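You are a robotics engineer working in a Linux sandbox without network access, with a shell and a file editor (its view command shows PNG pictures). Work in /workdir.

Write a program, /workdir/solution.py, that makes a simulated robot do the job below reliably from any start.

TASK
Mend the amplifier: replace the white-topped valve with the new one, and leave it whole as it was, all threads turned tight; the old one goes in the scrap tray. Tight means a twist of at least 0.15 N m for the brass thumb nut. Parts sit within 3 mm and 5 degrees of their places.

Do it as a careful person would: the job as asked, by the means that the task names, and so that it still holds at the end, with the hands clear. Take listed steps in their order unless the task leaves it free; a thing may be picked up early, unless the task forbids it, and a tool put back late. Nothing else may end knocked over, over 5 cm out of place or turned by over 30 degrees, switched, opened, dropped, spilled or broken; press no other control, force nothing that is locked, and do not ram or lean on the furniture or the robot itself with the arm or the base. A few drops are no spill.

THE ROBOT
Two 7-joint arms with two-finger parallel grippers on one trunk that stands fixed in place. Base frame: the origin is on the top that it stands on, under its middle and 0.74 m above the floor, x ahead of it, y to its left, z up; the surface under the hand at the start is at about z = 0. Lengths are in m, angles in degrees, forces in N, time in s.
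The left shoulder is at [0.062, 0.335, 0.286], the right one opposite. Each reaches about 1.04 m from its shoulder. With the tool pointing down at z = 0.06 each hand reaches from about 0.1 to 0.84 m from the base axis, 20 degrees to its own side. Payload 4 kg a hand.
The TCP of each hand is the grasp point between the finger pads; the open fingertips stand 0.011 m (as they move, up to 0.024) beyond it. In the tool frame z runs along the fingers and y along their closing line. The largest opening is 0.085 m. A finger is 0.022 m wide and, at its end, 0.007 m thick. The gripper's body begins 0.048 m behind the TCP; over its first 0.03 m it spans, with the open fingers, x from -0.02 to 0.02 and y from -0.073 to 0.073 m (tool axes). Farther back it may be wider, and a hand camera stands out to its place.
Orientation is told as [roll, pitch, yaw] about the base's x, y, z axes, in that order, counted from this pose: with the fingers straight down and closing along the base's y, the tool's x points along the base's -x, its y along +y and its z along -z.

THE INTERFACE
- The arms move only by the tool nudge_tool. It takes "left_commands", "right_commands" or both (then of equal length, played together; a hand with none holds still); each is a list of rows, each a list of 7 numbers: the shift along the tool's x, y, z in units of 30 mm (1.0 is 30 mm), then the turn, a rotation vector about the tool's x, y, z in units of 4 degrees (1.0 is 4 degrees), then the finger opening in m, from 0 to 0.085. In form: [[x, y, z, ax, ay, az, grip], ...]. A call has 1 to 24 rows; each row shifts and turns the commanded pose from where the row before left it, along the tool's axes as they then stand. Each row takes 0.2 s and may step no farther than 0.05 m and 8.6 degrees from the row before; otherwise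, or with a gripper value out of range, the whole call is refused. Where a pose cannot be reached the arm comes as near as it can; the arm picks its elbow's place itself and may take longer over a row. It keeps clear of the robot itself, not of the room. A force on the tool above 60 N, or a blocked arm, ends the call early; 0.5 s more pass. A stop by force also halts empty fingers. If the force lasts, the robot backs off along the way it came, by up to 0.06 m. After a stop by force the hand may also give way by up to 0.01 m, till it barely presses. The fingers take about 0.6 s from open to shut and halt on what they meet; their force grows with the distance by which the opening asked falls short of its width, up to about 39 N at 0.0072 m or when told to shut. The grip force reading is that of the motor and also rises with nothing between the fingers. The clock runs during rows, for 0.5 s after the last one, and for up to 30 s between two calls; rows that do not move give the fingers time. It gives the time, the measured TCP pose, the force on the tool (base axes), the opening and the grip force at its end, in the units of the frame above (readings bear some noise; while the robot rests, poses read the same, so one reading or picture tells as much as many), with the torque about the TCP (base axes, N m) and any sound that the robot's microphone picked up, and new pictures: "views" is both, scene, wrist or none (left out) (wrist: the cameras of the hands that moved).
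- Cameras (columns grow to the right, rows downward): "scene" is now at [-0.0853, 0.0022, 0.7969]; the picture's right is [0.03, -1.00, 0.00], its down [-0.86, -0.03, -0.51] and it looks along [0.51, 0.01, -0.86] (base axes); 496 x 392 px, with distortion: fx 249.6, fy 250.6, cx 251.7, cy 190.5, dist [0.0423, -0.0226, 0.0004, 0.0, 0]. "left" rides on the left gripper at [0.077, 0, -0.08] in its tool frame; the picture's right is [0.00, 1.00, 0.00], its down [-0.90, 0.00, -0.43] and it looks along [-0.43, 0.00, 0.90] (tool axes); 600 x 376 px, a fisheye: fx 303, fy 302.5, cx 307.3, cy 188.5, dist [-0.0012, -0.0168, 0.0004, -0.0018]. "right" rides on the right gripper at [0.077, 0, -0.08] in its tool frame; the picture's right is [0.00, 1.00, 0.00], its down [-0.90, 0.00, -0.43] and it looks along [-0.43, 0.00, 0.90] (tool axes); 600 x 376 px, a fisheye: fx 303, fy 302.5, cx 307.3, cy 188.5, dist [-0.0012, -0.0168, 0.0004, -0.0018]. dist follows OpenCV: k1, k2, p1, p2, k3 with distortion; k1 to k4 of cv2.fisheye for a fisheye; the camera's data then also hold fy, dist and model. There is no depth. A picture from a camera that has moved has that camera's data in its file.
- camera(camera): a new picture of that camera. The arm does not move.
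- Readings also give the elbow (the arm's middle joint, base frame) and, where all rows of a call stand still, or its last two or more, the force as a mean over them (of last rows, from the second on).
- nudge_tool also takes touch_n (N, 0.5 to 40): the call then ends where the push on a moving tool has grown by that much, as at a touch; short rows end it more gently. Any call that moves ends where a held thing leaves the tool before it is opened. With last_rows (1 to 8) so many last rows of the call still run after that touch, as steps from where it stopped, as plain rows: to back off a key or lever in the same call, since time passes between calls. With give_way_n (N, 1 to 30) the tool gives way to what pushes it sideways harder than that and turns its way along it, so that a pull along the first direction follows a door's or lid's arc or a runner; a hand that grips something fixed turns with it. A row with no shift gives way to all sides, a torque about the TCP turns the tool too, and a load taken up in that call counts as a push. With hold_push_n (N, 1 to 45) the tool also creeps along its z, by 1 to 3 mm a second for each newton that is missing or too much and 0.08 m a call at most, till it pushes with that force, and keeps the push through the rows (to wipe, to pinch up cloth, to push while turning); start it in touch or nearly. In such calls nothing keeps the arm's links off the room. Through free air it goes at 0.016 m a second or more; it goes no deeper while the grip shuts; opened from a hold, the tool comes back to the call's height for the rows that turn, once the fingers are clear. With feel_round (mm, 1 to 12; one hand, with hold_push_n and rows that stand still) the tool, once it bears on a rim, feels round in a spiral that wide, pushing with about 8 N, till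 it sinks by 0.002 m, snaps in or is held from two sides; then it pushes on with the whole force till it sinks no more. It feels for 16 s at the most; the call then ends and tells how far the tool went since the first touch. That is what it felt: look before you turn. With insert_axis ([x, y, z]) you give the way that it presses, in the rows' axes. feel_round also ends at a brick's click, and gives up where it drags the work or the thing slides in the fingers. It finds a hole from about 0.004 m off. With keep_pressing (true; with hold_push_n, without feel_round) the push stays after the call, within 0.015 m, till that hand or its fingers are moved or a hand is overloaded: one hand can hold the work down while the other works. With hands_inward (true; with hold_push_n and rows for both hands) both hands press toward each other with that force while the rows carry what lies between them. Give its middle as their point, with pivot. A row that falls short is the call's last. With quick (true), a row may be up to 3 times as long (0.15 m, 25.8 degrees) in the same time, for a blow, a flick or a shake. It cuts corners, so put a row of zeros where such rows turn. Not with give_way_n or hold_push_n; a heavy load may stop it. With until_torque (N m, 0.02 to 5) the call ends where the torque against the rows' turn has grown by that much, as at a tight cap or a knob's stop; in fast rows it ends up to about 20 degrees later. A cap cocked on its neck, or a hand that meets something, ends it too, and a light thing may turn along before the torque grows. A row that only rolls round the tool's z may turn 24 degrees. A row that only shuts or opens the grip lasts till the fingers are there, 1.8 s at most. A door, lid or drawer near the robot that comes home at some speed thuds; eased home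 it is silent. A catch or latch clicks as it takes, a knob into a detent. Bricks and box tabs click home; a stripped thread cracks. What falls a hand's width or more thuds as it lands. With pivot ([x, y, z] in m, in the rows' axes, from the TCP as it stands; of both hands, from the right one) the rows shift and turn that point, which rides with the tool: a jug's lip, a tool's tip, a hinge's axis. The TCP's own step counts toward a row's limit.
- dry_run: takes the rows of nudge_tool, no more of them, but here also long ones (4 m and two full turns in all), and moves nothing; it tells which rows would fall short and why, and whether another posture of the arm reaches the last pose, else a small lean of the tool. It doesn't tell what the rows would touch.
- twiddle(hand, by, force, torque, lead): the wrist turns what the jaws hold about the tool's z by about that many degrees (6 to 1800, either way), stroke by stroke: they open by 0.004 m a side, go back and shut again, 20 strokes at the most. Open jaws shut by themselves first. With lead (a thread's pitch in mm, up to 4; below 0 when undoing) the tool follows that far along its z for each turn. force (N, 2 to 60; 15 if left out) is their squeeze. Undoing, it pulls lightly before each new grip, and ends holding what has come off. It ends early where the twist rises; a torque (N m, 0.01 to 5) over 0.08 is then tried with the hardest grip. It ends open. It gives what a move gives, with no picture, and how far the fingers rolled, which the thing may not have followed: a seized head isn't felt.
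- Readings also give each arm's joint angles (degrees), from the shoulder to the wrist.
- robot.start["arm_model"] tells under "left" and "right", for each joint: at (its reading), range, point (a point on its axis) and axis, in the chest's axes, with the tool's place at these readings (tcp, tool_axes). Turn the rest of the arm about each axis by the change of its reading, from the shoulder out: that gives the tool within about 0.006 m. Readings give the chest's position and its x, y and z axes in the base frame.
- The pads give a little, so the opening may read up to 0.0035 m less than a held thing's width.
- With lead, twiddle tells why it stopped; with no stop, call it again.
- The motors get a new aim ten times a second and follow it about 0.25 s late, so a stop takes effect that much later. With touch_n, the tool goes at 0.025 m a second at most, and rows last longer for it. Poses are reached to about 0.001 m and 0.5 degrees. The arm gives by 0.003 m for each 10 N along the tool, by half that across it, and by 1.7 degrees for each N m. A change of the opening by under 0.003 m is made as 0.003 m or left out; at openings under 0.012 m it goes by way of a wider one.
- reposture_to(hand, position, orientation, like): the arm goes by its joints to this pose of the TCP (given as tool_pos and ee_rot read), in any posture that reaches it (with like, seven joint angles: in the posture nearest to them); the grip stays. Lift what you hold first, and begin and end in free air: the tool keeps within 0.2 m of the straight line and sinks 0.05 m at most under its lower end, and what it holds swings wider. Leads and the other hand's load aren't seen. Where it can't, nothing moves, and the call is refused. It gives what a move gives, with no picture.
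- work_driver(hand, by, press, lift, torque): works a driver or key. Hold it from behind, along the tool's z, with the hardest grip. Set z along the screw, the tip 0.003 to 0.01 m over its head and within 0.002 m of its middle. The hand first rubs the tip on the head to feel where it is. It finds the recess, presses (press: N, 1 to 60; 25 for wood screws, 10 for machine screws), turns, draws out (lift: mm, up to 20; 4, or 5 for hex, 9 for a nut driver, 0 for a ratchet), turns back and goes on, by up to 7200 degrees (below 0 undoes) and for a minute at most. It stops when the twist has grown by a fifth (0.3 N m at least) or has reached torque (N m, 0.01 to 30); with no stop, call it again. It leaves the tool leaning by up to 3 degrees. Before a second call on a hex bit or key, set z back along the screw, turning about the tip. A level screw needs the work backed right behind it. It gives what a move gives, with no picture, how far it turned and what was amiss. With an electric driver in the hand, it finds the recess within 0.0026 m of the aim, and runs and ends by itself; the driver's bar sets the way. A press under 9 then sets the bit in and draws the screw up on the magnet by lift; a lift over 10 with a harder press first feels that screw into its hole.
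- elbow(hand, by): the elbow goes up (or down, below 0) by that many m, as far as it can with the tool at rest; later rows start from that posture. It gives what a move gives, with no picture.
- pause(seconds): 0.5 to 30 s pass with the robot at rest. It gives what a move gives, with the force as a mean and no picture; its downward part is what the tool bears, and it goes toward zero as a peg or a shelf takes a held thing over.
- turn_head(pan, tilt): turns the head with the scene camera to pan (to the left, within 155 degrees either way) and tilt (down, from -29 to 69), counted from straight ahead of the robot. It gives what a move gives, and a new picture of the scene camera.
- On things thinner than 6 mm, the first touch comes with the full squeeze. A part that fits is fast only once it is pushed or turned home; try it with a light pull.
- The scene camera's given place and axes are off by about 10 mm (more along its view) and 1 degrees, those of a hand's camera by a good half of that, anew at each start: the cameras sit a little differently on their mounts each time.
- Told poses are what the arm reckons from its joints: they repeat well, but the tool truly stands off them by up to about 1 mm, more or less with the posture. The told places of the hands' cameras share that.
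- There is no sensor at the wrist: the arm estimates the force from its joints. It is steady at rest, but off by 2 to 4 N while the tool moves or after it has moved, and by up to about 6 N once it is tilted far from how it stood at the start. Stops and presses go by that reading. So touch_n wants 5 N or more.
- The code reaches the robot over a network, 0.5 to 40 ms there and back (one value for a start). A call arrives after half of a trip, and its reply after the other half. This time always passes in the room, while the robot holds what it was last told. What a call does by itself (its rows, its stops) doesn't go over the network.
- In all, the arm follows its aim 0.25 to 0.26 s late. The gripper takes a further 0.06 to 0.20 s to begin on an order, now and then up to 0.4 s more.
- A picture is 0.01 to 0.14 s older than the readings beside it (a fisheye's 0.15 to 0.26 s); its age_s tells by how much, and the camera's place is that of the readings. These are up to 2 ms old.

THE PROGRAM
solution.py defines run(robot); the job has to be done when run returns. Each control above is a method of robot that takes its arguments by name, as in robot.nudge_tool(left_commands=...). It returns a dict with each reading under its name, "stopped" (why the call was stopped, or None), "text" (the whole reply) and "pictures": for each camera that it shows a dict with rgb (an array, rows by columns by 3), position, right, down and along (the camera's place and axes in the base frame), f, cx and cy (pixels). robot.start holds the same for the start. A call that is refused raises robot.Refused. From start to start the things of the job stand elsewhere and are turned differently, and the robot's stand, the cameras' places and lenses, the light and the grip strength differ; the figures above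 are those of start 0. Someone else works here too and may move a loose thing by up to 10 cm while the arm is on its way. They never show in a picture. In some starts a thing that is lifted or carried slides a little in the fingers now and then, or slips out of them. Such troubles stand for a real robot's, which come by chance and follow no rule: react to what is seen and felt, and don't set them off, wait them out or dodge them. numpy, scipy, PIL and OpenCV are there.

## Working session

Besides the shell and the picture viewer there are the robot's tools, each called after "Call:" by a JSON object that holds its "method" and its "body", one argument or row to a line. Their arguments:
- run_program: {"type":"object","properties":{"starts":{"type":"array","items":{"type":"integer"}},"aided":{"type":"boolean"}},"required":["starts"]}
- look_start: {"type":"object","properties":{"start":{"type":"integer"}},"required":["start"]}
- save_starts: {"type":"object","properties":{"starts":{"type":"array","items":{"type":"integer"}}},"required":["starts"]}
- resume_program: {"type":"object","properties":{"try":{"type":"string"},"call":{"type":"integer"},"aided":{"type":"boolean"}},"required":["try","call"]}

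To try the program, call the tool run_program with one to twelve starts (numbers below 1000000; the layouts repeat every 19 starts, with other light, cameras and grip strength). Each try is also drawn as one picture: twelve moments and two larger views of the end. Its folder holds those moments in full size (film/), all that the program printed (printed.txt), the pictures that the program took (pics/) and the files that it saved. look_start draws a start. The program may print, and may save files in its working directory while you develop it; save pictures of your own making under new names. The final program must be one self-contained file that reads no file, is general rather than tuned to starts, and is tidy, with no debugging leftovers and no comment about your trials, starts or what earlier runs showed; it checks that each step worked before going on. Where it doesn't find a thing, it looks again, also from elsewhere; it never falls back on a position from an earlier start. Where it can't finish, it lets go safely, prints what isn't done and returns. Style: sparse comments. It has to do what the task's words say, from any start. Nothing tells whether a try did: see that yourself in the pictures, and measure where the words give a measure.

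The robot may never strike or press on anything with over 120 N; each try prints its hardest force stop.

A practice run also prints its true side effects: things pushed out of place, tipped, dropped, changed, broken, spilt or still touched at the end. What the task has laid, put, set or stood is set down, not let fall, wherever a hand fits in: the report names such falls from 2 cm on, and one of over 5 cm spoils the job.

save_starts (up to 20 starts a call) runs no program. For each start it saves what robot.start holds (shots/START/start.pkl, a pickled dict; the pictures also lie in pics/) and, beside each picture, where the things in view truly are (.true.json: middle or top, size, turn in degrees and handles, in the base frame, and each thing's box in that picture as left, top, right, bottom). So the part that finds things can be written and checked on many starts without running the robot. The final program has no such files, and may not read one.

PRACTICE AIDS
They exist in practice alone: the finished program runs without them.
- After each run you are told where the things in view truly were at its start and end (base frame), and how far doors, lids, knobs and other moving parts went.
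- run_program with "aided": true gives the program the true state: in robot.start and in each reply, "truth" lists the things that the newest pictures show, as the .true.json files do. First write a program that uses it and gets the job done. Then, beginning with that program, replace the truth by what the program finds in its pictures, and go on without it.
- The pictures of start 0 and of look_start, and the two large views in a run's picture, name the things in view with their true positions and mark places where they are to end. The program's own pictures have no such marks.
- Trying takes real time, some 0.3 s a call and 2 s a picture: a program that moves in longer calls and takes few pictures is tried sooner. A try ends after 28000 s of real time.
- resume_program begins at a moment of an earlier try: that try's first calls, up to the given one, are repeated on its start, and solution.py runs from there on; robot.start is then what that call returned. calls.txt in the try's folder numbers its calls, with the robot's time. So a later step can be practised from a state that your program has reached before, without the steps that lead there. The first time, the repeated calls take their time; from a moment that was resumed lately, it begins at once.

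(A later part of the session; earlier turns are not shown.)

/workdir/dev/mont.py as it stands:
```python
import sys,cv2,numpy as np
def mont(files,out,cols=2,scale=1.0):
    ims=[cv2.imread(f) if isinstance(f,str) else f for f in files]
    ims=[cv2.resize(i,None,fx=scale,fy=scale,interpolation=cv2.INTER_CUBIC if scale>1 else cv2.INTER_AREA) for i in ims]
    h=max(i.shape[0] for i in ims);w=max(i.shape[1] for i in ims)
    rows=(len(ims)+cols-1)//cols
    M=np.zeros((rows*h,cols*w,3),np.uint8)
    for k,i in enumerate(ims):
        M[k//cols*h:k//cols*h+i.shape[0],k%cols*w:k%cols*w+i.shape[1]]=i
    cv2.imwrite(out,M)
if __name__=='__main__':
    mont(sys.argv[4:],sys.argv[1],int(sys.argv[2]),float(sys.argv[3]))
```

View /workdir/v/a.png

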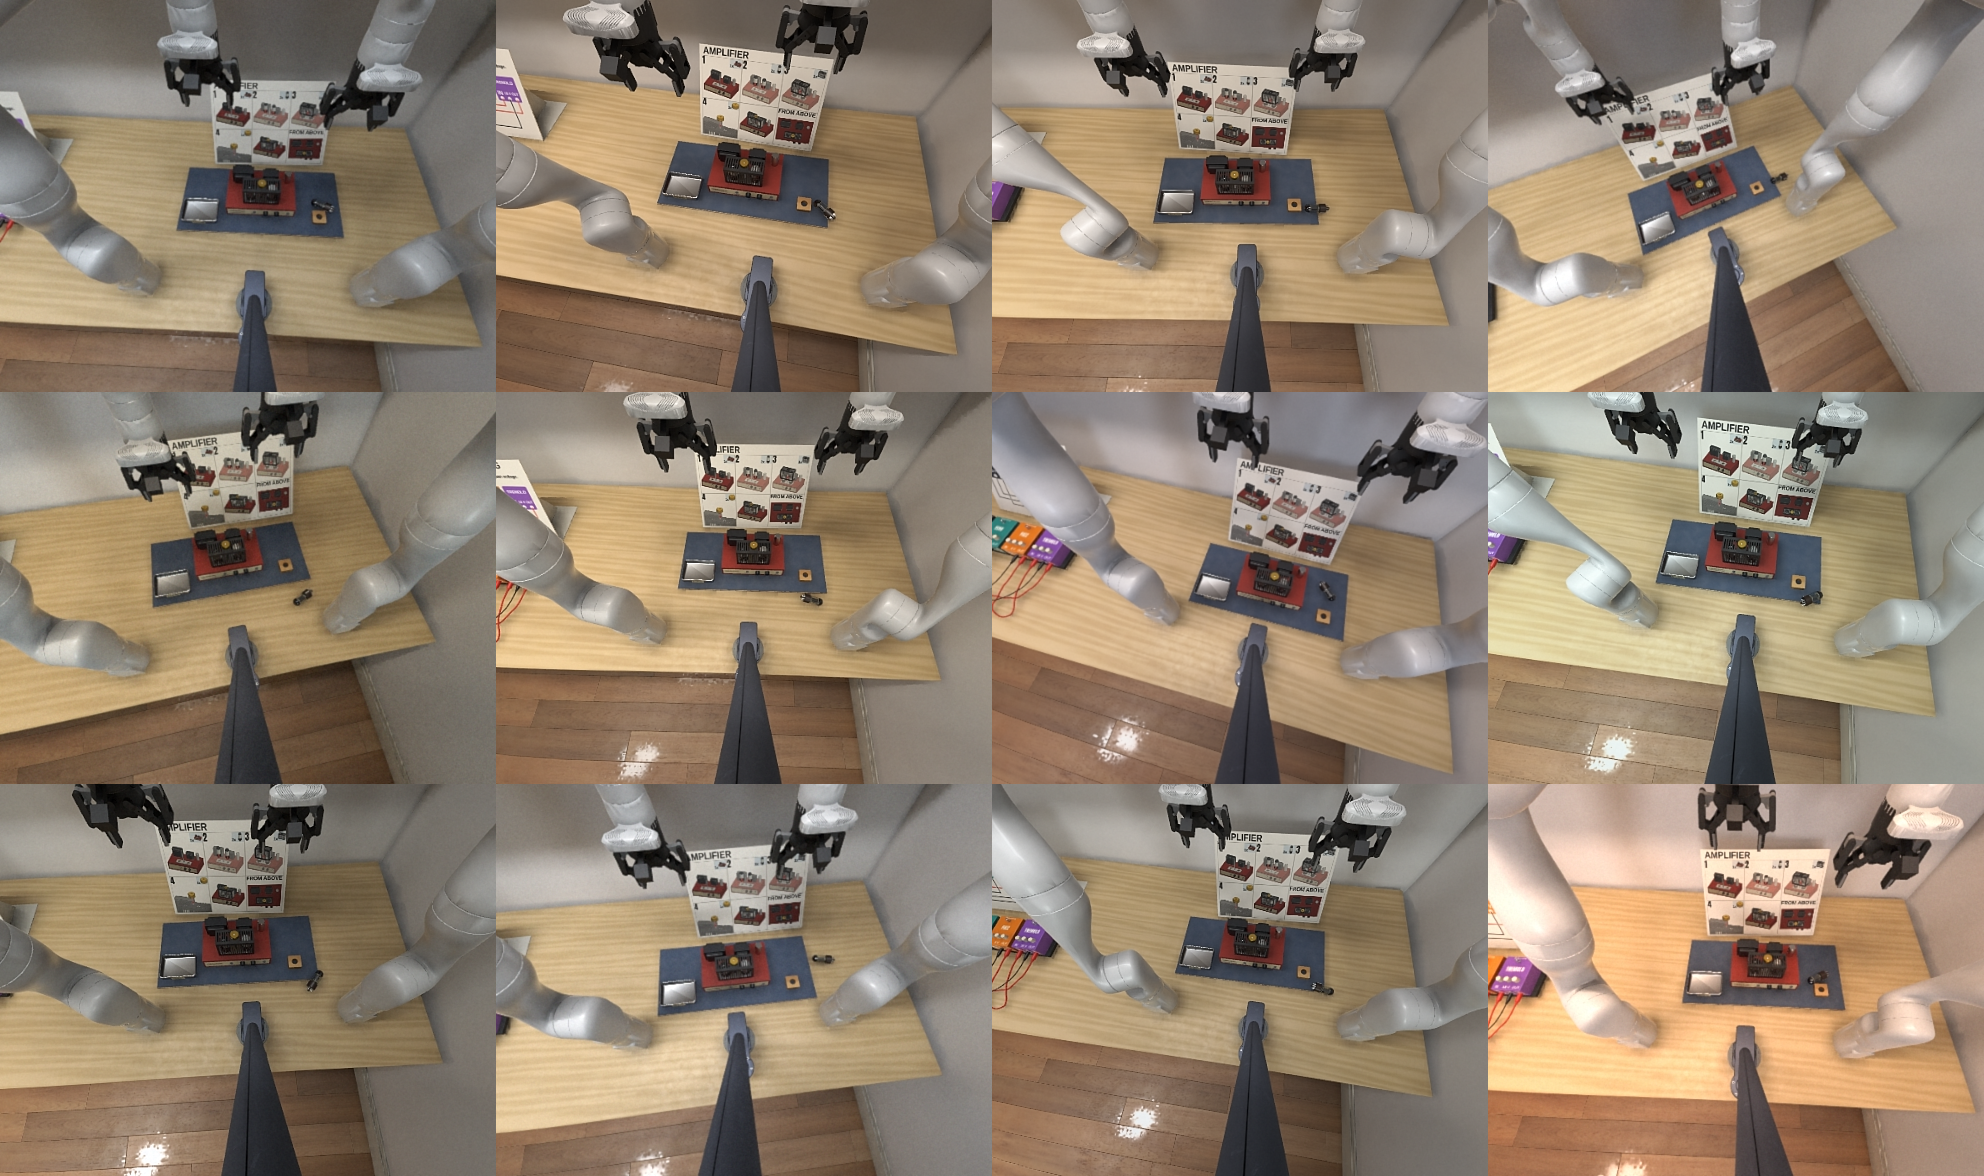

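View /workdir/v/b.png

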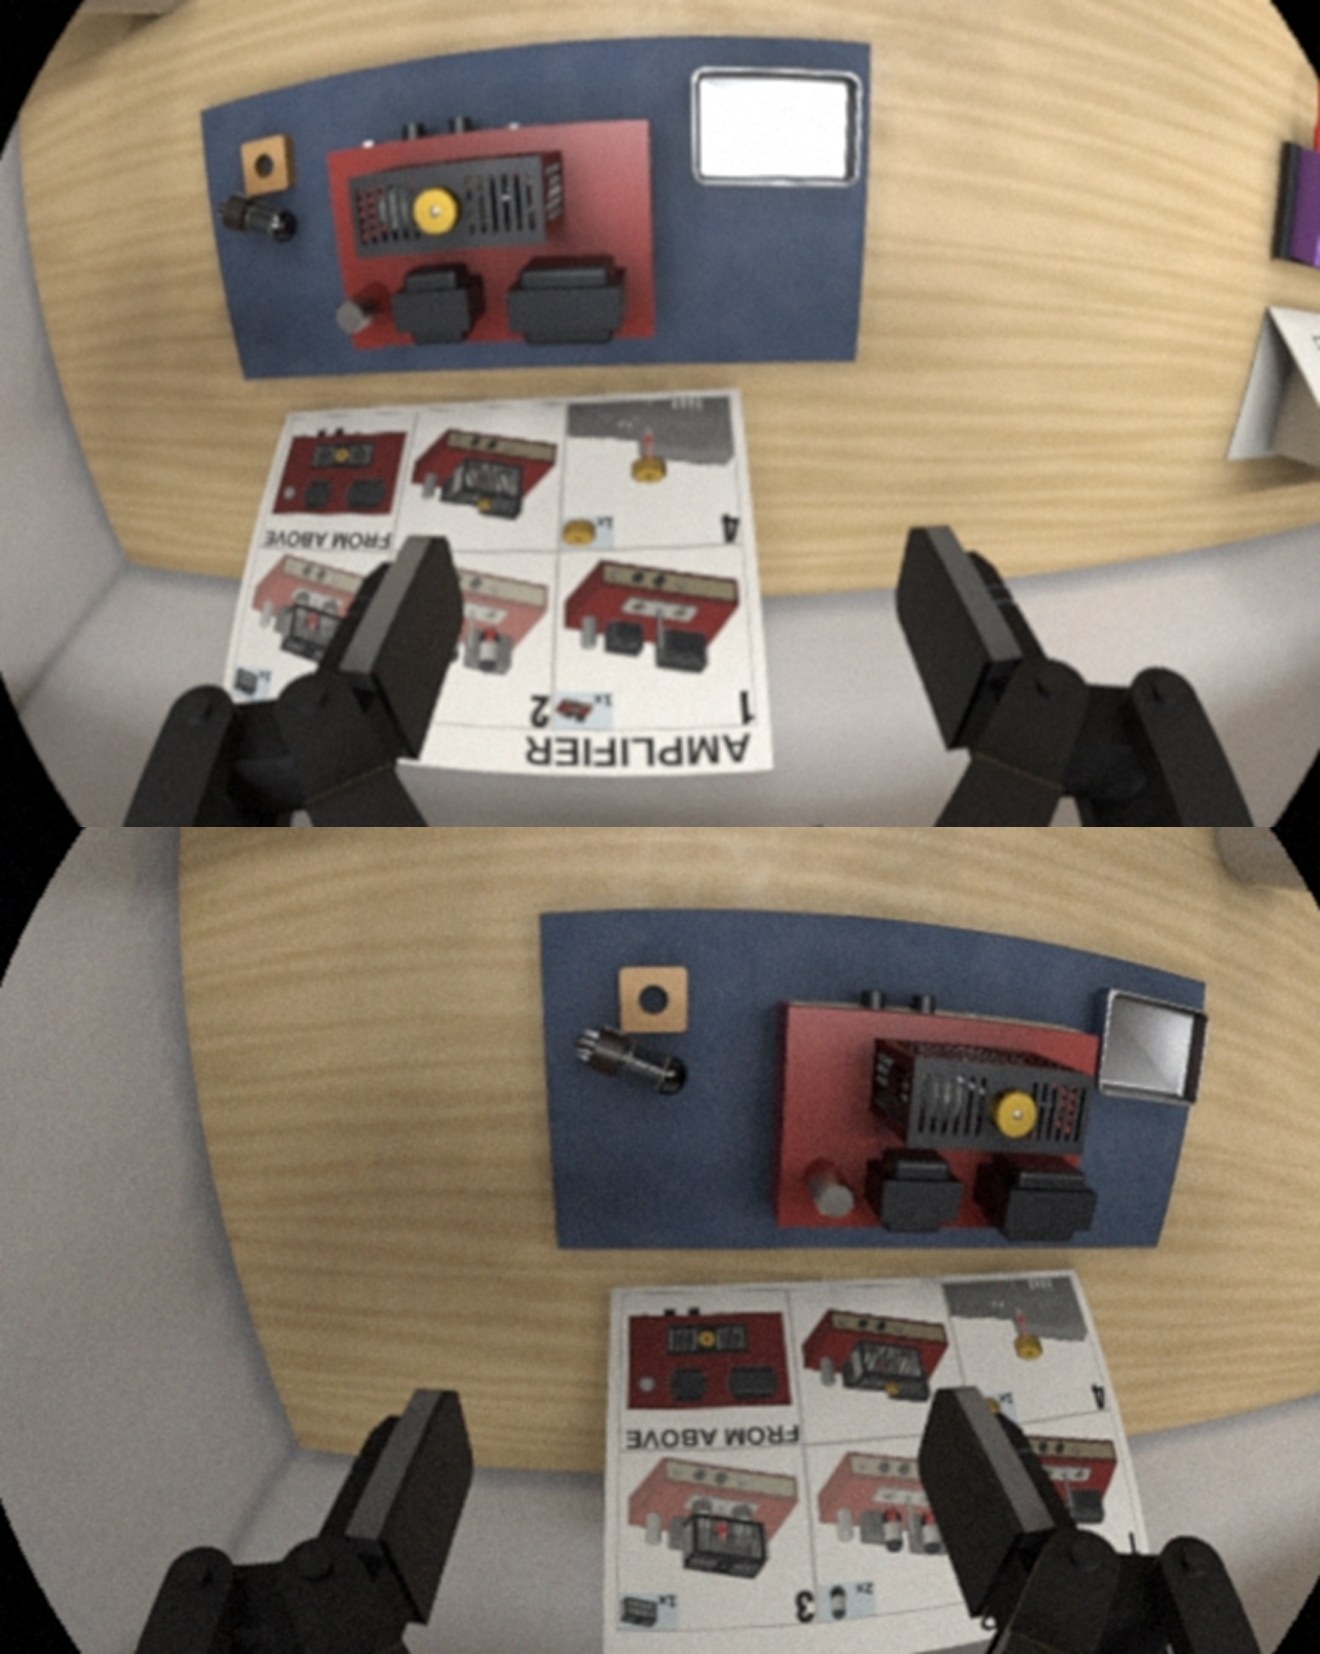

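```bash
cd /workdir; cat > dev/base.py <<'E'
import numpy as np, cv2, pickle, os
from scipy.spatial.transform import Rotation as Rot

R0 = np.diag([-1.0, 1.0, -1.0])

def rpy_to_R(rpy):
    return Rot.from_euler('xyz', rpy, degrees=True).as_matrix() @ R0

def R_to_rpy(R):
    return Rot.from_matrix(R @ R0.T).as_euler('xyz', degrees=True)

class Arm:
    def __init__(s, bot, side):
        s.bot, s.side = bot, side
        s.grip = min(0.085, bot.last[side + '_finger_gap'])
    @property
    def p(s): return np.array(s.bot.last[s.side + '_tool_pos'])
    @property
    def R(s): return rpy_to_R(s.bot.last[s.side + '_ee_rot'])
    @property
    def F(s): return np.array(s.bot.last[s.side + '_ft_force'])
    @property
    def gap(s): return s.bot.last[s.side + '_finger_gap']
    def rows(s, p, R, step=0.04, turn=8.0, grip=None, p0=None, R0_=None):
        p0 = s.p if p0 is None else p0
        Ra = s.R if R0_ is None else R0_
        g = s.grip if grip is None else grip
        rv = Rot.from_matrix(Ra.T @ R).as_rotvec()
        n = max(1, int(np.ceil(np.linalg.norm(p - p0) / step)), int(np.ceil(np.degrees(np.linalg.norm(rv)) / turn)))
        out = []
        for i in range(n):
            Ri = Ra @ Rot.from_rotvec(rv * i / n).as_matrix()
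            out.append([*(Ri.T @ (p - p0) / n / 0.03), *(np.degrees(rv) / n / 4), g])
        return [[float(v) for v in r] for r in out]
    def nudge(s, rows, **kw):
        s.grip = rows[-1][6]
        return s.bot.call('nudge_tool', **{s.side + '_commands': rows}, **kw)
    def move(s, p, R=None, step=0.04, turn=8.0, grip=None, **kw):
        rows = s.rows(np.array(p, float), s.R if R is None else R, step, turn, grip)
        for i in range(0, len(rows), 24):
            r = s.nudge(rows[i:i + 24], **kw)
            if r['stopped']: break
        return r
    def still(s, n=1, grip=None, **kw):
        return s.nudge([[0, 0, 0, 0, 0, 0, s.grip if grip is None else grip]] * n, **kw)

class Bot:
    def __init__(s, robot):
        s.robot, s.last, s.n = robot, dict(robot.start), 0
        s.L, s.Rt = Arm(s, 'left'), Arm(s, 'right')
    def call(s, name, **kw):
        r = getattr(s.robot, name)(**kw)
        s.last.update(r)
        return r
    def shot(s, cam, tag):
        r = s.call('camera', camera=cam)
        pic = r['pictures'][cam]
        d = {k: v for k, v in s.last.items() if k != 'pictures'}
        d['pic'] = pic
        pickle.dump(d, open(f'{tag}.pkl', 'wb'))
        return pic
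    def show(s, tag, side):
        l = s.last
        print(tag, l['clock'], l[side + '_tool_pos'], l[side + '_ee_rot'], 'F', l[side + '_ft_force'], 'T', l[side + '_wrist_torque'], 'gap', l[side + '_finger_gap'], l[side + '_gripper_force'], 'q', l[side + '_joint angles'], 'STOP', l['stopped'])

def truth(bot, name):
    return [t for t in bot.last['truth'] if t['name'] == name]
E
cat > dev/e1.py <<'E'
def run(robot):
    b = Bot(robot); a = b.Rt
    print(robot.start['truth'])
    b.L.move([0.3, 0.3, 0.40])
    r = a.move([0.42, -0.03, 0.36], rpy_to_R([0, -30, 0])); print(r['text'])
    b.shot('right', 'leaf1')
    r = a.move([0.47, -0.11, 0.27], rpy_to_R([0, -30, 0])); b.show('l2', 'right')
    b.shot('right', 'leaf2')
    r = a.move([0.47, 0.05, 0.27], rpy_to_R([0, -30, 0])); b.show('l3', 'right')
    b.shot('right', 'leaf3')
    a.move([0.36, -0.01, 0.3], rpy_to_R([0, 0, 0]))
    a.move([0.33, -0.01, 0.19], rpy_to_R([0, 0, 0])); b.show('top', 'right')
    b.shot('right', 'top')
    a.move([0.34, -0.225, 0.19], rpy_to_R([0, 0, 0]))
    a.move([0.34, -0.225, 0.075], rpy_to_R([0, 0, 0])); b.show('v', 'right')
    b.shot('right', 'v1')
    a.move([0.323, -0.225, 0.065], rpy_to_R([0, 0, 68])); b.show('v', 'right')
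    b.shot('right', 'v2')
    print(b.last['truth'])
E
cat > dev/mk.sh <<'E'
#!/bin/bash
cd /workdir; cat "$@" > solution.py
E
chmod +x dev/mk.sh; dev/mk.sh dev/base.py dev/e1.py
```

```text
(no output)
```

Call:
{"method": "run_program", "body": {
  "starts": [0],
  "aided": true
}}

```text
start 0: the program ran to its end; ended at 17 s after 15 calls; force stops 0; side effects: none; picture: runs/002_start0/film.png
truly, at the start (base frame, m): black valve cage middle [0.321, -0.01, 0.105], turned -90.0 degrees; valve middle [0.321, 0.024, 0.097], turned -90.0 degrees; valve middle [0.323, -0.225, 0.025], turned 68.0 degrees; brass thumb nut middle [0.321, -0.01, 0.152], turned -90.0 degrees; white-topped valve middle [0.321, -0.044, 0.097], turned -90.0 degrees; scrap tray top [0.285, 0.195, 0.013], turned -90.0 degrees; valve amplifier middle [0.349, -0.01, 0.084], turned -90.0 degrees; scrap tray middle [0.285, 0.195, 0.021], turned -90.0 degrees; blue parts board middle [0.345, -0.01, 0.013], turned -90.0 degrees; amplifier leaflet middle [0.6, -0.034, 0.133], turned -88.0 degrees
truly, at the end (base frame, m): black valve cage middle [0.321, -0.01, 0.105], turned -90.0 degrees; valve middle [0.321, 0.024, 0.097], turned -90.0 degrees; valve middle [0.323, -0.225, 0.025], turned 68.0 degrees; brass thumb nut middle [0.321, -0.01, 0.152], turned -90.0 degrees; white-topped valve middle [0.321, -0.044, 0.097], turned -90.0 degrees; scrap tray top [0.285, 0.195, 0.013], turned -90.0 degrees; blue parts board middle [0.345, -0.01, 0.013], turned -90.0 degrees; valve amplifier middle [0.349, -0.01, 0.084], turned -90.0 degrees; amplifier leaflet middle [0.6, -0.034, 0.133], turned -88.0 degrees; scrap tray middle [0.285, 0.195, 0.021], turned -90.0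 degrees
 angles: [45.2, 8.4, -11.7, 95.5, 30.1, 62.1, 112.7]
right_elbow: [0.106, -0.291, 0.702]
right joints allow a turn about the tool's z of: [290.0, -60.0]
chest position: [-0.0001, -0.0001, 0.2859]
chest axes: [[1.0, 0.0, 0.0], [0.0, 1.0, 0.0], [0.0, 0.0, 1.0]]
head pan, tilt: [1.6, 59.6]
l2 6.1 [0.4698, -0.1087, 0.27] [0.3, -29.9, -0.5] F [1.2, -1.0, -0.6] T [0.01, 0.26, 0.14] gap 0.0852 0.1 q [35.1, 9.6, -6.5, 111.6, 32.5, 40.1, 116.6] STOP None
l3 8.3 [0.4691, 0.0483, 0.2696] [-0.1, -30.2, 0.3] F [1.5, -0.1, -1.8] T [-0.32, 0.04, 0.19] gap 0.0852 0.1 q [50.5, 24.3, -8.0, 90.9, 36.3, 53.3, 103.8] STOP None
top 11.5 [0.3296, -0.0092, 0.1898] [0.1, -0.1, -0.1] F [1.6, 0.7, 0.0] T [-0.17, 0.33, 0.17] gap 0.0852 0.0 q [37.8, 23.2, -16.4, 101.6, 7.7, 56.1, 122.6] STOP None
v 14.7 [0.3411, -0.2254, 0.0755] [0.0, 0.2, -0.1] F [0.4, -0.7, 0.9] T [0.2, 0.02, 0.03] gap 0.0852 0.0 q [13.9, 24.2, -8.0, 131.3, 7.6, 25.0, 151.9] STOP None
v 17.1 [0.3231, -0.2253, 0.0643] [0.0, -0.1, 68.1] F [1.5, 1.0, -0.3] T [-0.32, 0.14, 0.06] gap 0.0852 0.1 q [-13.7, 33.9, -47.6, 134.1, 51.0, 31.9, 173.2] STOP None
[{'name': 'black valve cage', 'centre': [0.321, -0.01, 0.105], 'size': [0.118, 0.05, 0.08], 'yaw': -90.0, 'tilt': 0, 'foot_top_z': [0.065, 0.145]}, {'name': 'valve', 'centre': [0.321, 0.024, 0.097], 'size': [0.032, 0.032, 0.083], 'yaw': -90.0, 'tilt': 0, 'foot_top_z': [0.055, 0.138]}, {'name': 'valve', 'centre': [0.323, -0.225, 0.025], 'size': [0.032, 0.032, 0.083], 'yaw': 68.0, 'tilt': 92, 'foot_top_z': [0.007, 0.042]}, {'name': 'brass thumb nut', 'centre': [0.321, -0.01, 0.152], 'size': [0.025, 0.025, 0.013], 'yaw': -90.0, 'tilt': 0, 'foot_top_z': [0.145, 0.158]}, {'name': 'white-topped valve', 'centre': [0.321, -0.044, 0.097], 'size': [0.032, 0.032, 0.083], 'yaw': -90.0, 'tilt':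 0, 'foot_top_z': [0.055, 0.138]}, {'name': 'scrap tray', 'top': [0.285, 0.195, 0.013], 'size': [0.11, 0.076], 'yaw': -90.0}, {'name': 'blue parts board', 'centre': [0.345, -0.01, 0.013], 'size': [0.56, 0.26, 0.025], 'yaw': -90.0, 'tilt': 0, 'foot_top_z': [0.0, 0.025]}, {'name': 'valve amplifier', 'centre': [0.349, -0.01, 0.084], 'size': [0.23, 0.162, 0.15], 'yaw': -90.0, 'tilt': 0, 'foot_top_z': [0.009, 0.159]}, {'name': 'amplifier leaflet', 'centre': [0.6, -0.034, 0.133], 'size': [0.42, 0.193, 0.265], 'yaw': -88.0, 'tilt': 0, 'foot_top_z': [0.0, 0.265]}, {'name': 'scrap tray', 'centre': [0.285, 0.195, 0.021], 'size': [0.12, 0.085, 0.024], 'yaw': -90.0, 'tilt': 0, 'foot_top_z': [0.009, 0.033]}]
```

```bash
cd /workdir; ls -R runs/002_start0; cat runs/002_start0/calls.txt; grep -v '^\[{' runs/002_start0/printed.txt | head -30; python3 - <<'E'
import sys; sys.path.insert(0,'dev')
from mont import *
import glob
f=sorted(glob.glob('runs/002_start0/pics/*right.png'))
print(f)
ims=[cv2.rotate(cv2.imread(x),cv2.ROTATE_180) for x in f[-6:]]
mont(ims[1:3],'v/a.png',1,2.2)
mont(ims[3:],'v/b.png',1,1.8)
E
```

```text
runs/002_start0:
calls.txt
film
film.png
leaf1.pkl
leaf2.pkl
leaf3.pkl
pics
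printed.txt
solution.py
top.pkl
v1.pkl
v2.pkl

runs/002_start0/film:
00_0s.png
01_0s.png
02_6s.png
03_6s.png
04_6s.png
05_12s.png
06_12s.png
07_17s.png
08_17s.png
09_17s.png
10_17s.png
11_17s.png

runs/002_start0/pics:
000_left.json
000_left.png
000_right.json
000_right.png
000_scene.json
000_scene.png
003_right.json
003_right.png
006_right.json
006_right.png
008_right.json
008_right.png
012_right.json
012_right.png
015_right.json
015_right.png
018_right.json
018_right.png
1 1.7 s nudge_tool
2 4.0 s nudge_tool
3 4.0 s camera
4 6.1 s nudge_tool
5 6.2 s camera
6 8.3 s nudge_tool
7 8.3 s camera
8 9.7 s nudge_tool
9 11.5 s nudge_tool
10 11.6 s camera
11 13.5 s nudge_tool
12 14.7 s nudge_tool
13 14.7 s camera
14 17.1 s nudge_tool
15 17.1 s camera
clock: 4.0
left_tool_pos: [0.2998, 0.2994, 0.3994]
left_ee_rot: [0.0, -0.1, 0.0]
left_ft_force: [-1.2, 0.0, 0.2]
left_wrist_torque: [-0.26, -0.44, -0.3]
left_finger_gap: 0.0852
left_gripper_force: 0.1
left_joint angles: [13.3, -10.1, 4.9, 98.5, 0.9, 91.5, 171.6]
left_elbow: [-0.0101, 0.3521, 0.7]
right_tool_pos: [0.4203, -0.0309, 0.3597]
right_ee_rot: [-0.2, -30.0, 0.3]
right_ft_force: [0.3, -0.6, -0.6]
right_wrist_torque: [0.04, -0.36, 0.15]
right_finger_gap: 0.0852
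right_gripper_force: 0.0
right_joint angles: [45.2, 8.4, -11.7, 95.5, 30.1, 62.1, 112.7]
right_elbow: [0.106, -0.291, 0.702]
right joints allow a turn about the tool's z of: [290.0, -60.0]
chest position: [-0.0001, -0.0001, 0.2859]
chest axes: [[1.0, 0.0, 0.0], [0.0, 1.0, 0.0], [0.0, 0.0, 1.0]]
head pan, tilt: [1.6, 59.6]
l2 6.1 [0.4698, -0.1087, 0.27] [0.3, -29.9, -0.5] F [1.2, -1.0, -0.6] T [0.01, 0.26, 0.14] gap 0.0852 0.1 q [35.1, 9.6, -6.5, 111.6, 32.5, 40.1, 116.6] STOP None
l3 8.3 [0.4691, 0.0483, 0.2696] [-0.1, -30.2, 0.3] F [1.5, -0.1, -1.8] T [-0.32, 0.04, 0.19] gap 0.0852 0.1 q [50.5, 24.3, -8.0, 90.9, 36.3, 53.3, 103.8] STOP None
top 11.5 [0.3296, -0.0092, 0.1898] [0.1, -0.1, -0.1] F [1.6, 0.7, 0.0] T [-0.17, 0.33, 0.17] gap 0.0852 0.0 q [37.8, 23.2, -16.4, 101.6, 7.7, 56.1, 122.6] STOP None
v 14.7 [0.3411, -0.2254, 0.0755] [0.0, 0.2, -0.1] F [0.4, -0.7, 0.9] T [0.2, 0.02, 0.03] gap 0.0852 0.0 q [13.9, 24.2, -8.0, 131.3, 7.6, 25.0, 151.9] STOP None
v 17.1 [0.3231, -0.2253, 0.0643] [0.0, -0.1, 68.1] F [1.5, 1.0, -0.3] T [-0.32, 0.14, 0.06] gap 0.0852 0.1 q [-13.7, 33.9, -47.6, 134.1, 51.0, 31.9, 173.2] STOP None
['runs/002_start0/pics/000_right.png', 'runs/002_start0/pics/003_right.png', 'runs/002_start0/pics/006_right.png', 'runs/002_start0/pics/008_right.png', 'runs/002_start0/pics/012_right.png', 'runs/002_start0/pics/015_right.png', 'runs/002_start0/pics/018_right.png']
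```

View /workdir/v/a.png

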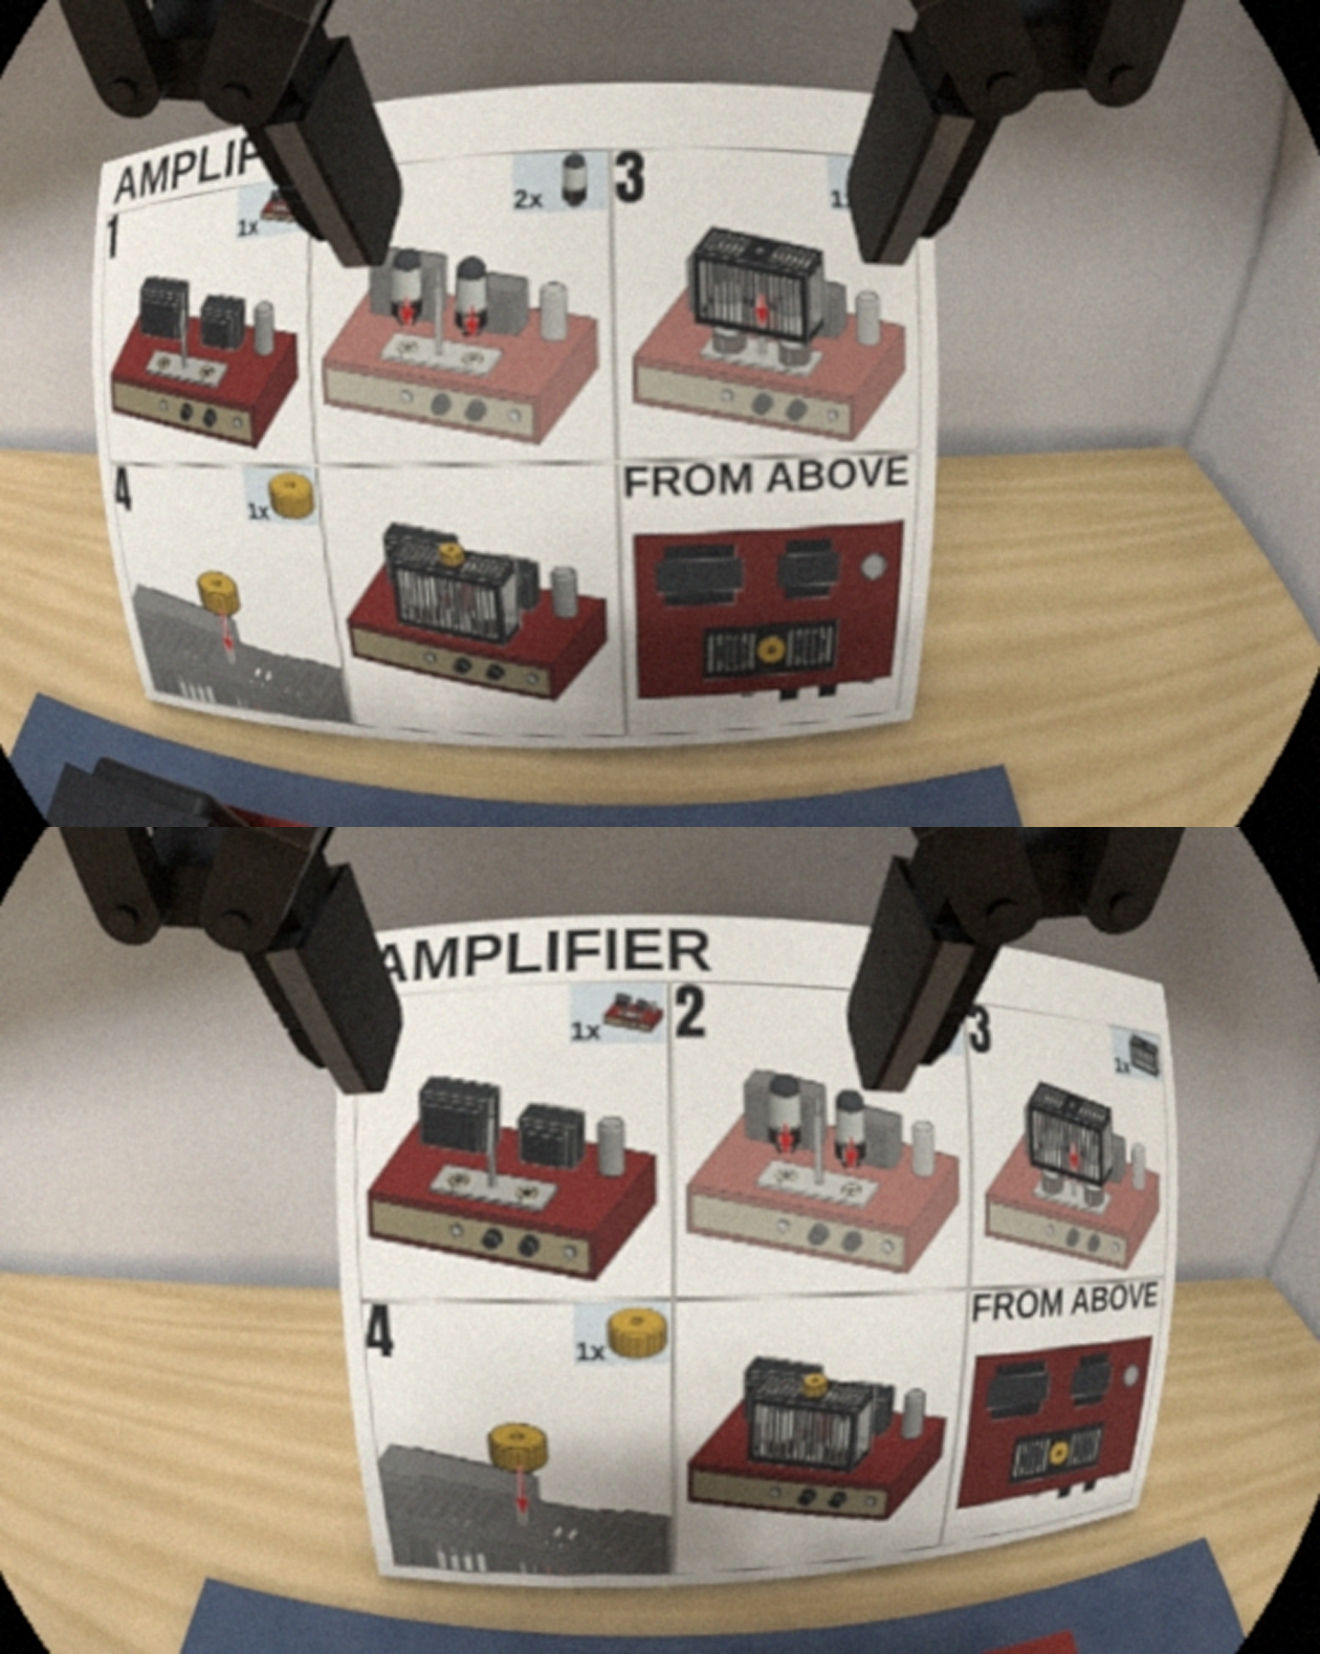

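View /workdir/v/b.png

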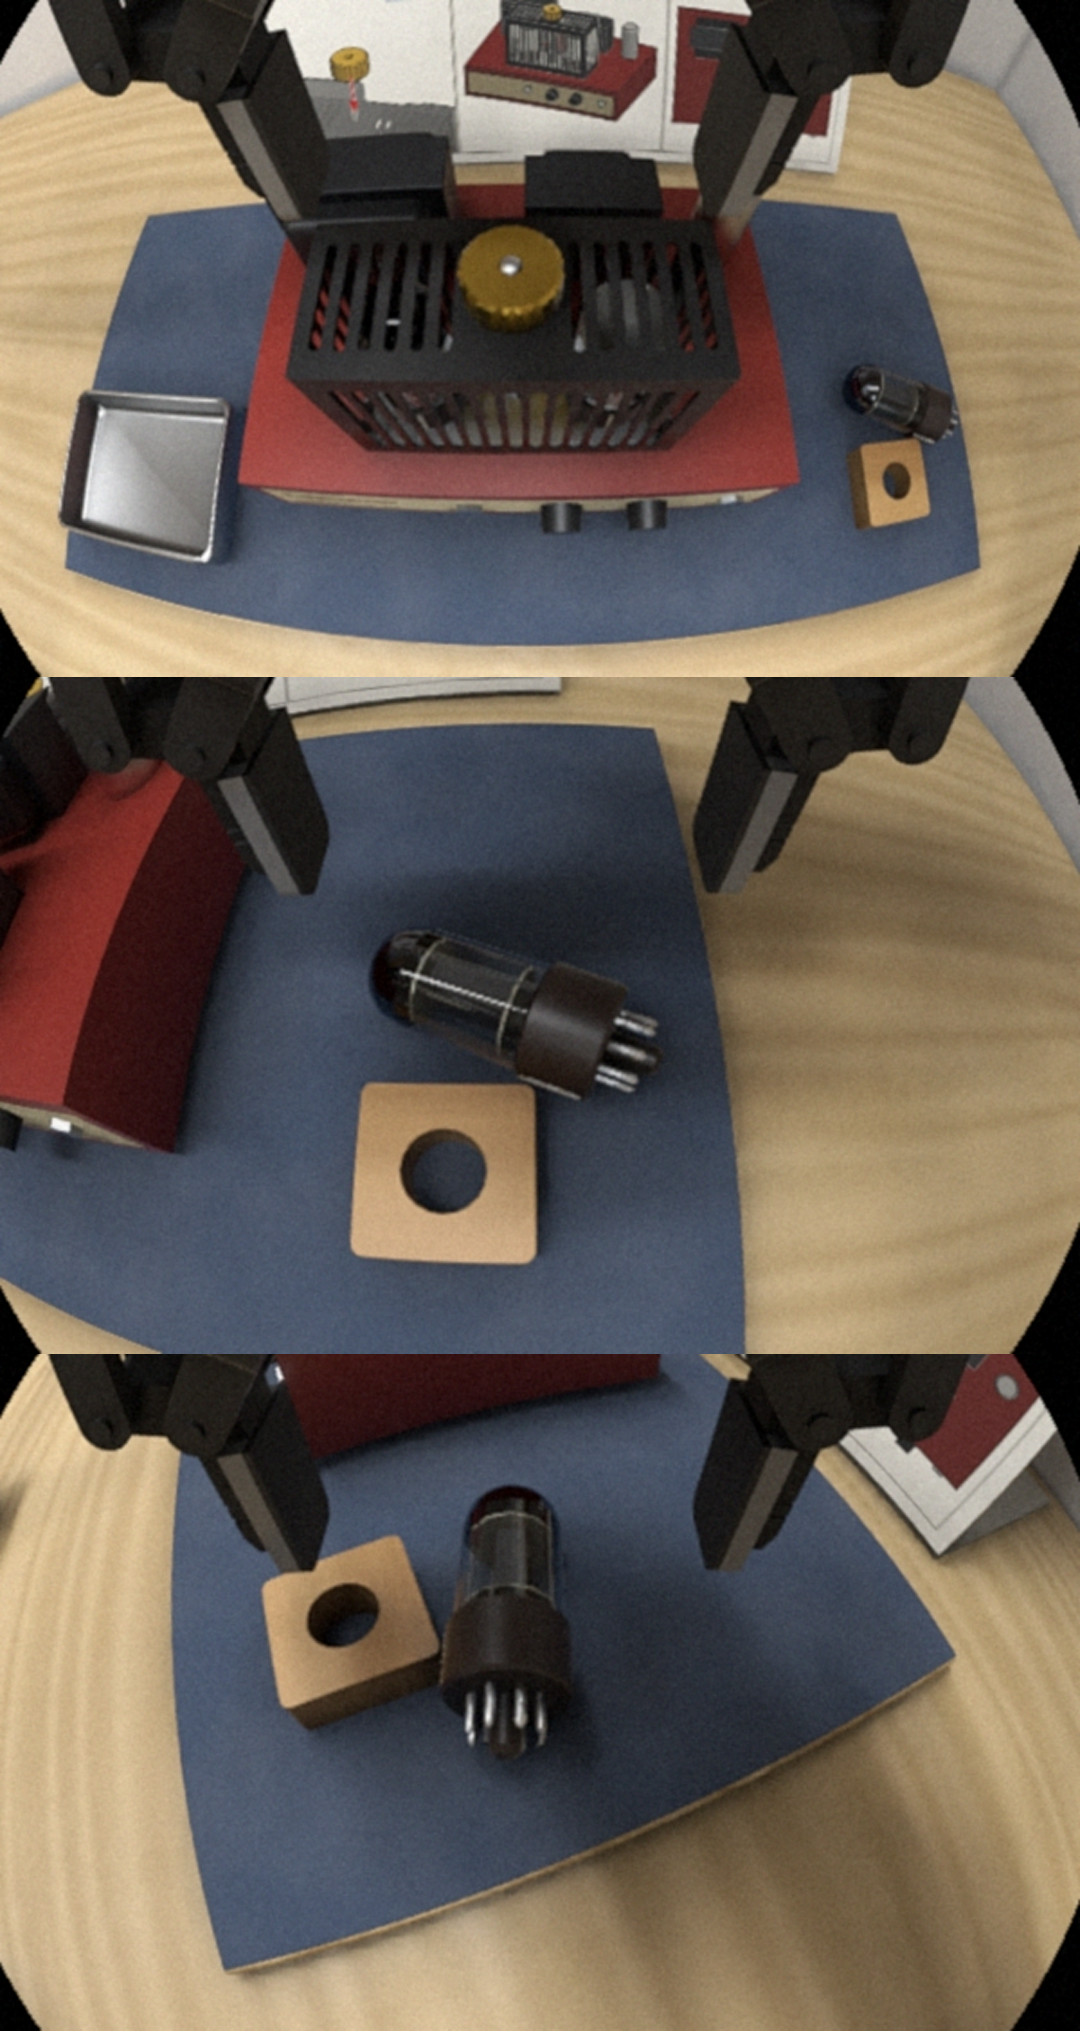

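```bash
cd /workdir; cat > dev/e2.py <<'E'
def run(robot):
    b = Bot(robot); a = b.Rt
    b.L.move([0.3, 0.33, 0.40])
    n = np.array([0.321, -0.010, 0.152])
    a.move(n + [0, 0, 0.06], rpy_to_R([0, 0, 0]), grip=0.04)
    a.move(n + [0, 0, 0.06], rpy_to_R([0, 0, 0]), grip=0.04); b.show('above', 'right')
    r = a.move([n[0], n[1], 0.1715], rpy_to_R([0, 0, 0]), step=0.01, touch_n=8); b.show('down', 'right')
    b.shot('right', 'nut0')
    a.still(1, grip=0.0); b.show('grip', 'right')
    b.shot('right', 'nut1')
    for i in range(6):
        r = b.call('twiddle', hand='right', by=-720, force=30, lead=-1.0)
        print(r['text']); print({k: v for k, v in r.items() if k not in ('text', 'pictures') and not k.startswith(('left', 'chest'))})
        b.shot('right', f'tw{i}')
        print([t for t in b.last['truth'] if 'nut' in t['name']])
        if b.last['right_gripper_force'] > 5: break
E
dev/mk.sh dev/base.py dev/e2.py
```

```text
(no output)
```

Call:
{"method": "run_program", "body": {
  "starts": [0],
  "aided": true
}}

```text
start 0: the program ran to its end; ended at 349 s after 19 calls; force stops 0; side effects: none; picture: runs/003_start0/film.png
truly, at the start (base frame, m): black valve cage middle [0.321, -0.01, 0.105], turned -90.0 degrees; valve middle [0.321, 0.024, 0.097], turned -90.0 degrees; valve middle [0.323, -0.225, 0.025], turned 68.0 degrees; brass thumb nut middle [0.321, -0.01, 0.152], turned -90.0 degrees; white-topped valve middle [0.321, -0.044, 0.097], turned -90.0 degrees; scrap tray top [0.285, 0.195, 0.013], turned -90.0 degrees; valve amplifier middle [0.349, -0.01, 0.084], turned -90.0 degrees; scrap tray middle [0.285, 0.195, 0.021], turned -90.0 degrees; blue parts board middle [0.345, -0.01, 0.013], turned -90.0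 degrees; amplifier leaflet middle [0.6, -0.034, 0.133], turned -88.0 degrees
truly, at the end (base frame, m): black valve cage middle [0.321, -0.01, 0.105], turned -90.0 degrees; valve middle [0.321, 0.024, 0.097], turned -90.0 degrees; valve middle [0.321, -0.224, 0.024], turned 147.0 degrees; brass thumb nut middle [0.321, -0.01, 0.156], turned -177.0 degrees; white-topped valve middle [0.321, -0.044, 0.097], turned -90.0 degrees; scrap tray top [0.285, 0.195, 0.013], turned -90.0 degrees; valve amplifier middle [0.349, -0.01, 0.084], turned -90.0 degrees; blue parts board middle [0.345, -0.01, 0.013], turned -90.0 degrees; scrap tray middle [0.285, 0.195, 0.021], turned -90.0 degrees; amplifier leaflet middle [0.6, -0.034, 0.133], turned -88.0 degrees
t_torque: [0.17, -0.03, 0.19]
right_finger_gap: 0.0388
right_gripper_force: 0.2
right_joint angles: [9.1, 38.6, -68.6, 103.0, 41.4, 66.2, 134.0]
right_elbow: [0.3161, -0.299, 0.6179]
chest position: [-0.0001, -0.0001, 0.2859]
chest axes: [[1.0, 0.0, 0.0], [0.0, 1.0, 0.0], [0.0, 0.0, 1.0]]
head pan, tilt: [1.6, 59.6]
fingers rolled: -110.0
strokes: 4
stopped: it turns too hard, or the strokes slip, at about 0.48 N m
{'stopped': 'it turns too hard, or the strokes slip, at about 0.48 N m', 'clock': 348.7, 'right_tool_pos': [0.3187, -0.0071, 0.1874], 'right_ee_rot': [-1.1, -1.6, 45.3], 'right_ft_force': [0.2, -0.7, 0.8], 'right_mean force': [0.17, -0.63, 0.79], 'right_wrist_torque': [0.17, -0.03, 0.19], 'right_finger_gap': 0.0388, 'right_gripper_force': 0.2, 'right_joint angles': [9.1, 38.6, -68.6, 103.0, 41.4, 66.2, 134.0], 'right_elbow': [0.3161, -0.299, 0.6179], 'head pan, tilt': [1.6, 59.6], 'fingers rolled': -110.0, 'strokes': 4, 'truth': [{'name': 'black valve cage', 'centre': [0.321, -0.01, 0.105], 'size': [0.118,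 0.05, 0.08], 'yaw': -90.0, 'tilt': 0, 'foot_top_z': [0.065, 0.145]}, {'name': 'valve', 'centre': [0.321, 0.024, 0.097], 'size': [0.032, 0.032, 0.083], 'yaw': -90.0, 'tilt': 0, 'foot_top_z': [0.055, 0.138]}, {'name': 'valve', 'centre': [0.321, -0.224, 0.024], 'size': [0.032, 0.032, 0.083], 'yaw': 147.0, 'tilt': 92, 'foot_top_z': [0.004, 0.045]}, {'name': 'brass thumb nut', 'centre': [0.321, -0.01, 0.156], 'size': [0.025, 0.025, 0.013], 'yaw': -177.0, 'tilt': 0, 'foot_top_z': [0.15, 0.163]}, {'name': 'white-topped valve', 'centre': [0.321, -0.044, 0.097], 'size': [0.032, 0.032, 0.083], 'yaw': -90.0, 'tilt': 0, 'foot_top_z': [0.055, 0.138]}, {'name': 'scrap tray', 'top': [0.285, 0.195, 0.013], 'size': [0.11, 0.076], 'yaw': -90.0}, {'name': 'valve amplifier', 'centre': [0.349, -0.01, 0.084], 'size': [0.23, 0.162, 0.15], 'yaw': -90.0, 'tilt': 0, 'foot_top_z': [0.009, 0.159]}, {'name': 'blue parts board', 'centre': [0.345, -0.01, 0.013], 'size': [0.56, 0.26, 0.025], 'yaw': -90.0, 'tilt': 0, 'foot_top_z': [0.0, 0.025]}, {'name': 'scrap tray', 'centre': [0.285, 0.195, 0.021], 'size': [0.12, 0.085, 0.024], 'yaw': -90.0, 'tilt': 0, 'foot_top_z': [0.009, 0.033]}, {'name': 'amplifier leaflet', 'centre': [0.6, -0.034, 0.133], 'size': [0.42, 0.193, 0.265], 'yaw': -88.0, 'tilt': 0, 'foot_top_z': [0.0, 0.265]}]}
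[{'name': 'brass thumb nut', 'centre': [0.321, -0.01, 0.156], 'size': [0.025, 0.025, 0.013], 'yaw': -177.0, 'tilt': 0, 'foot_top_z': [0.15, 0.163]}]
```

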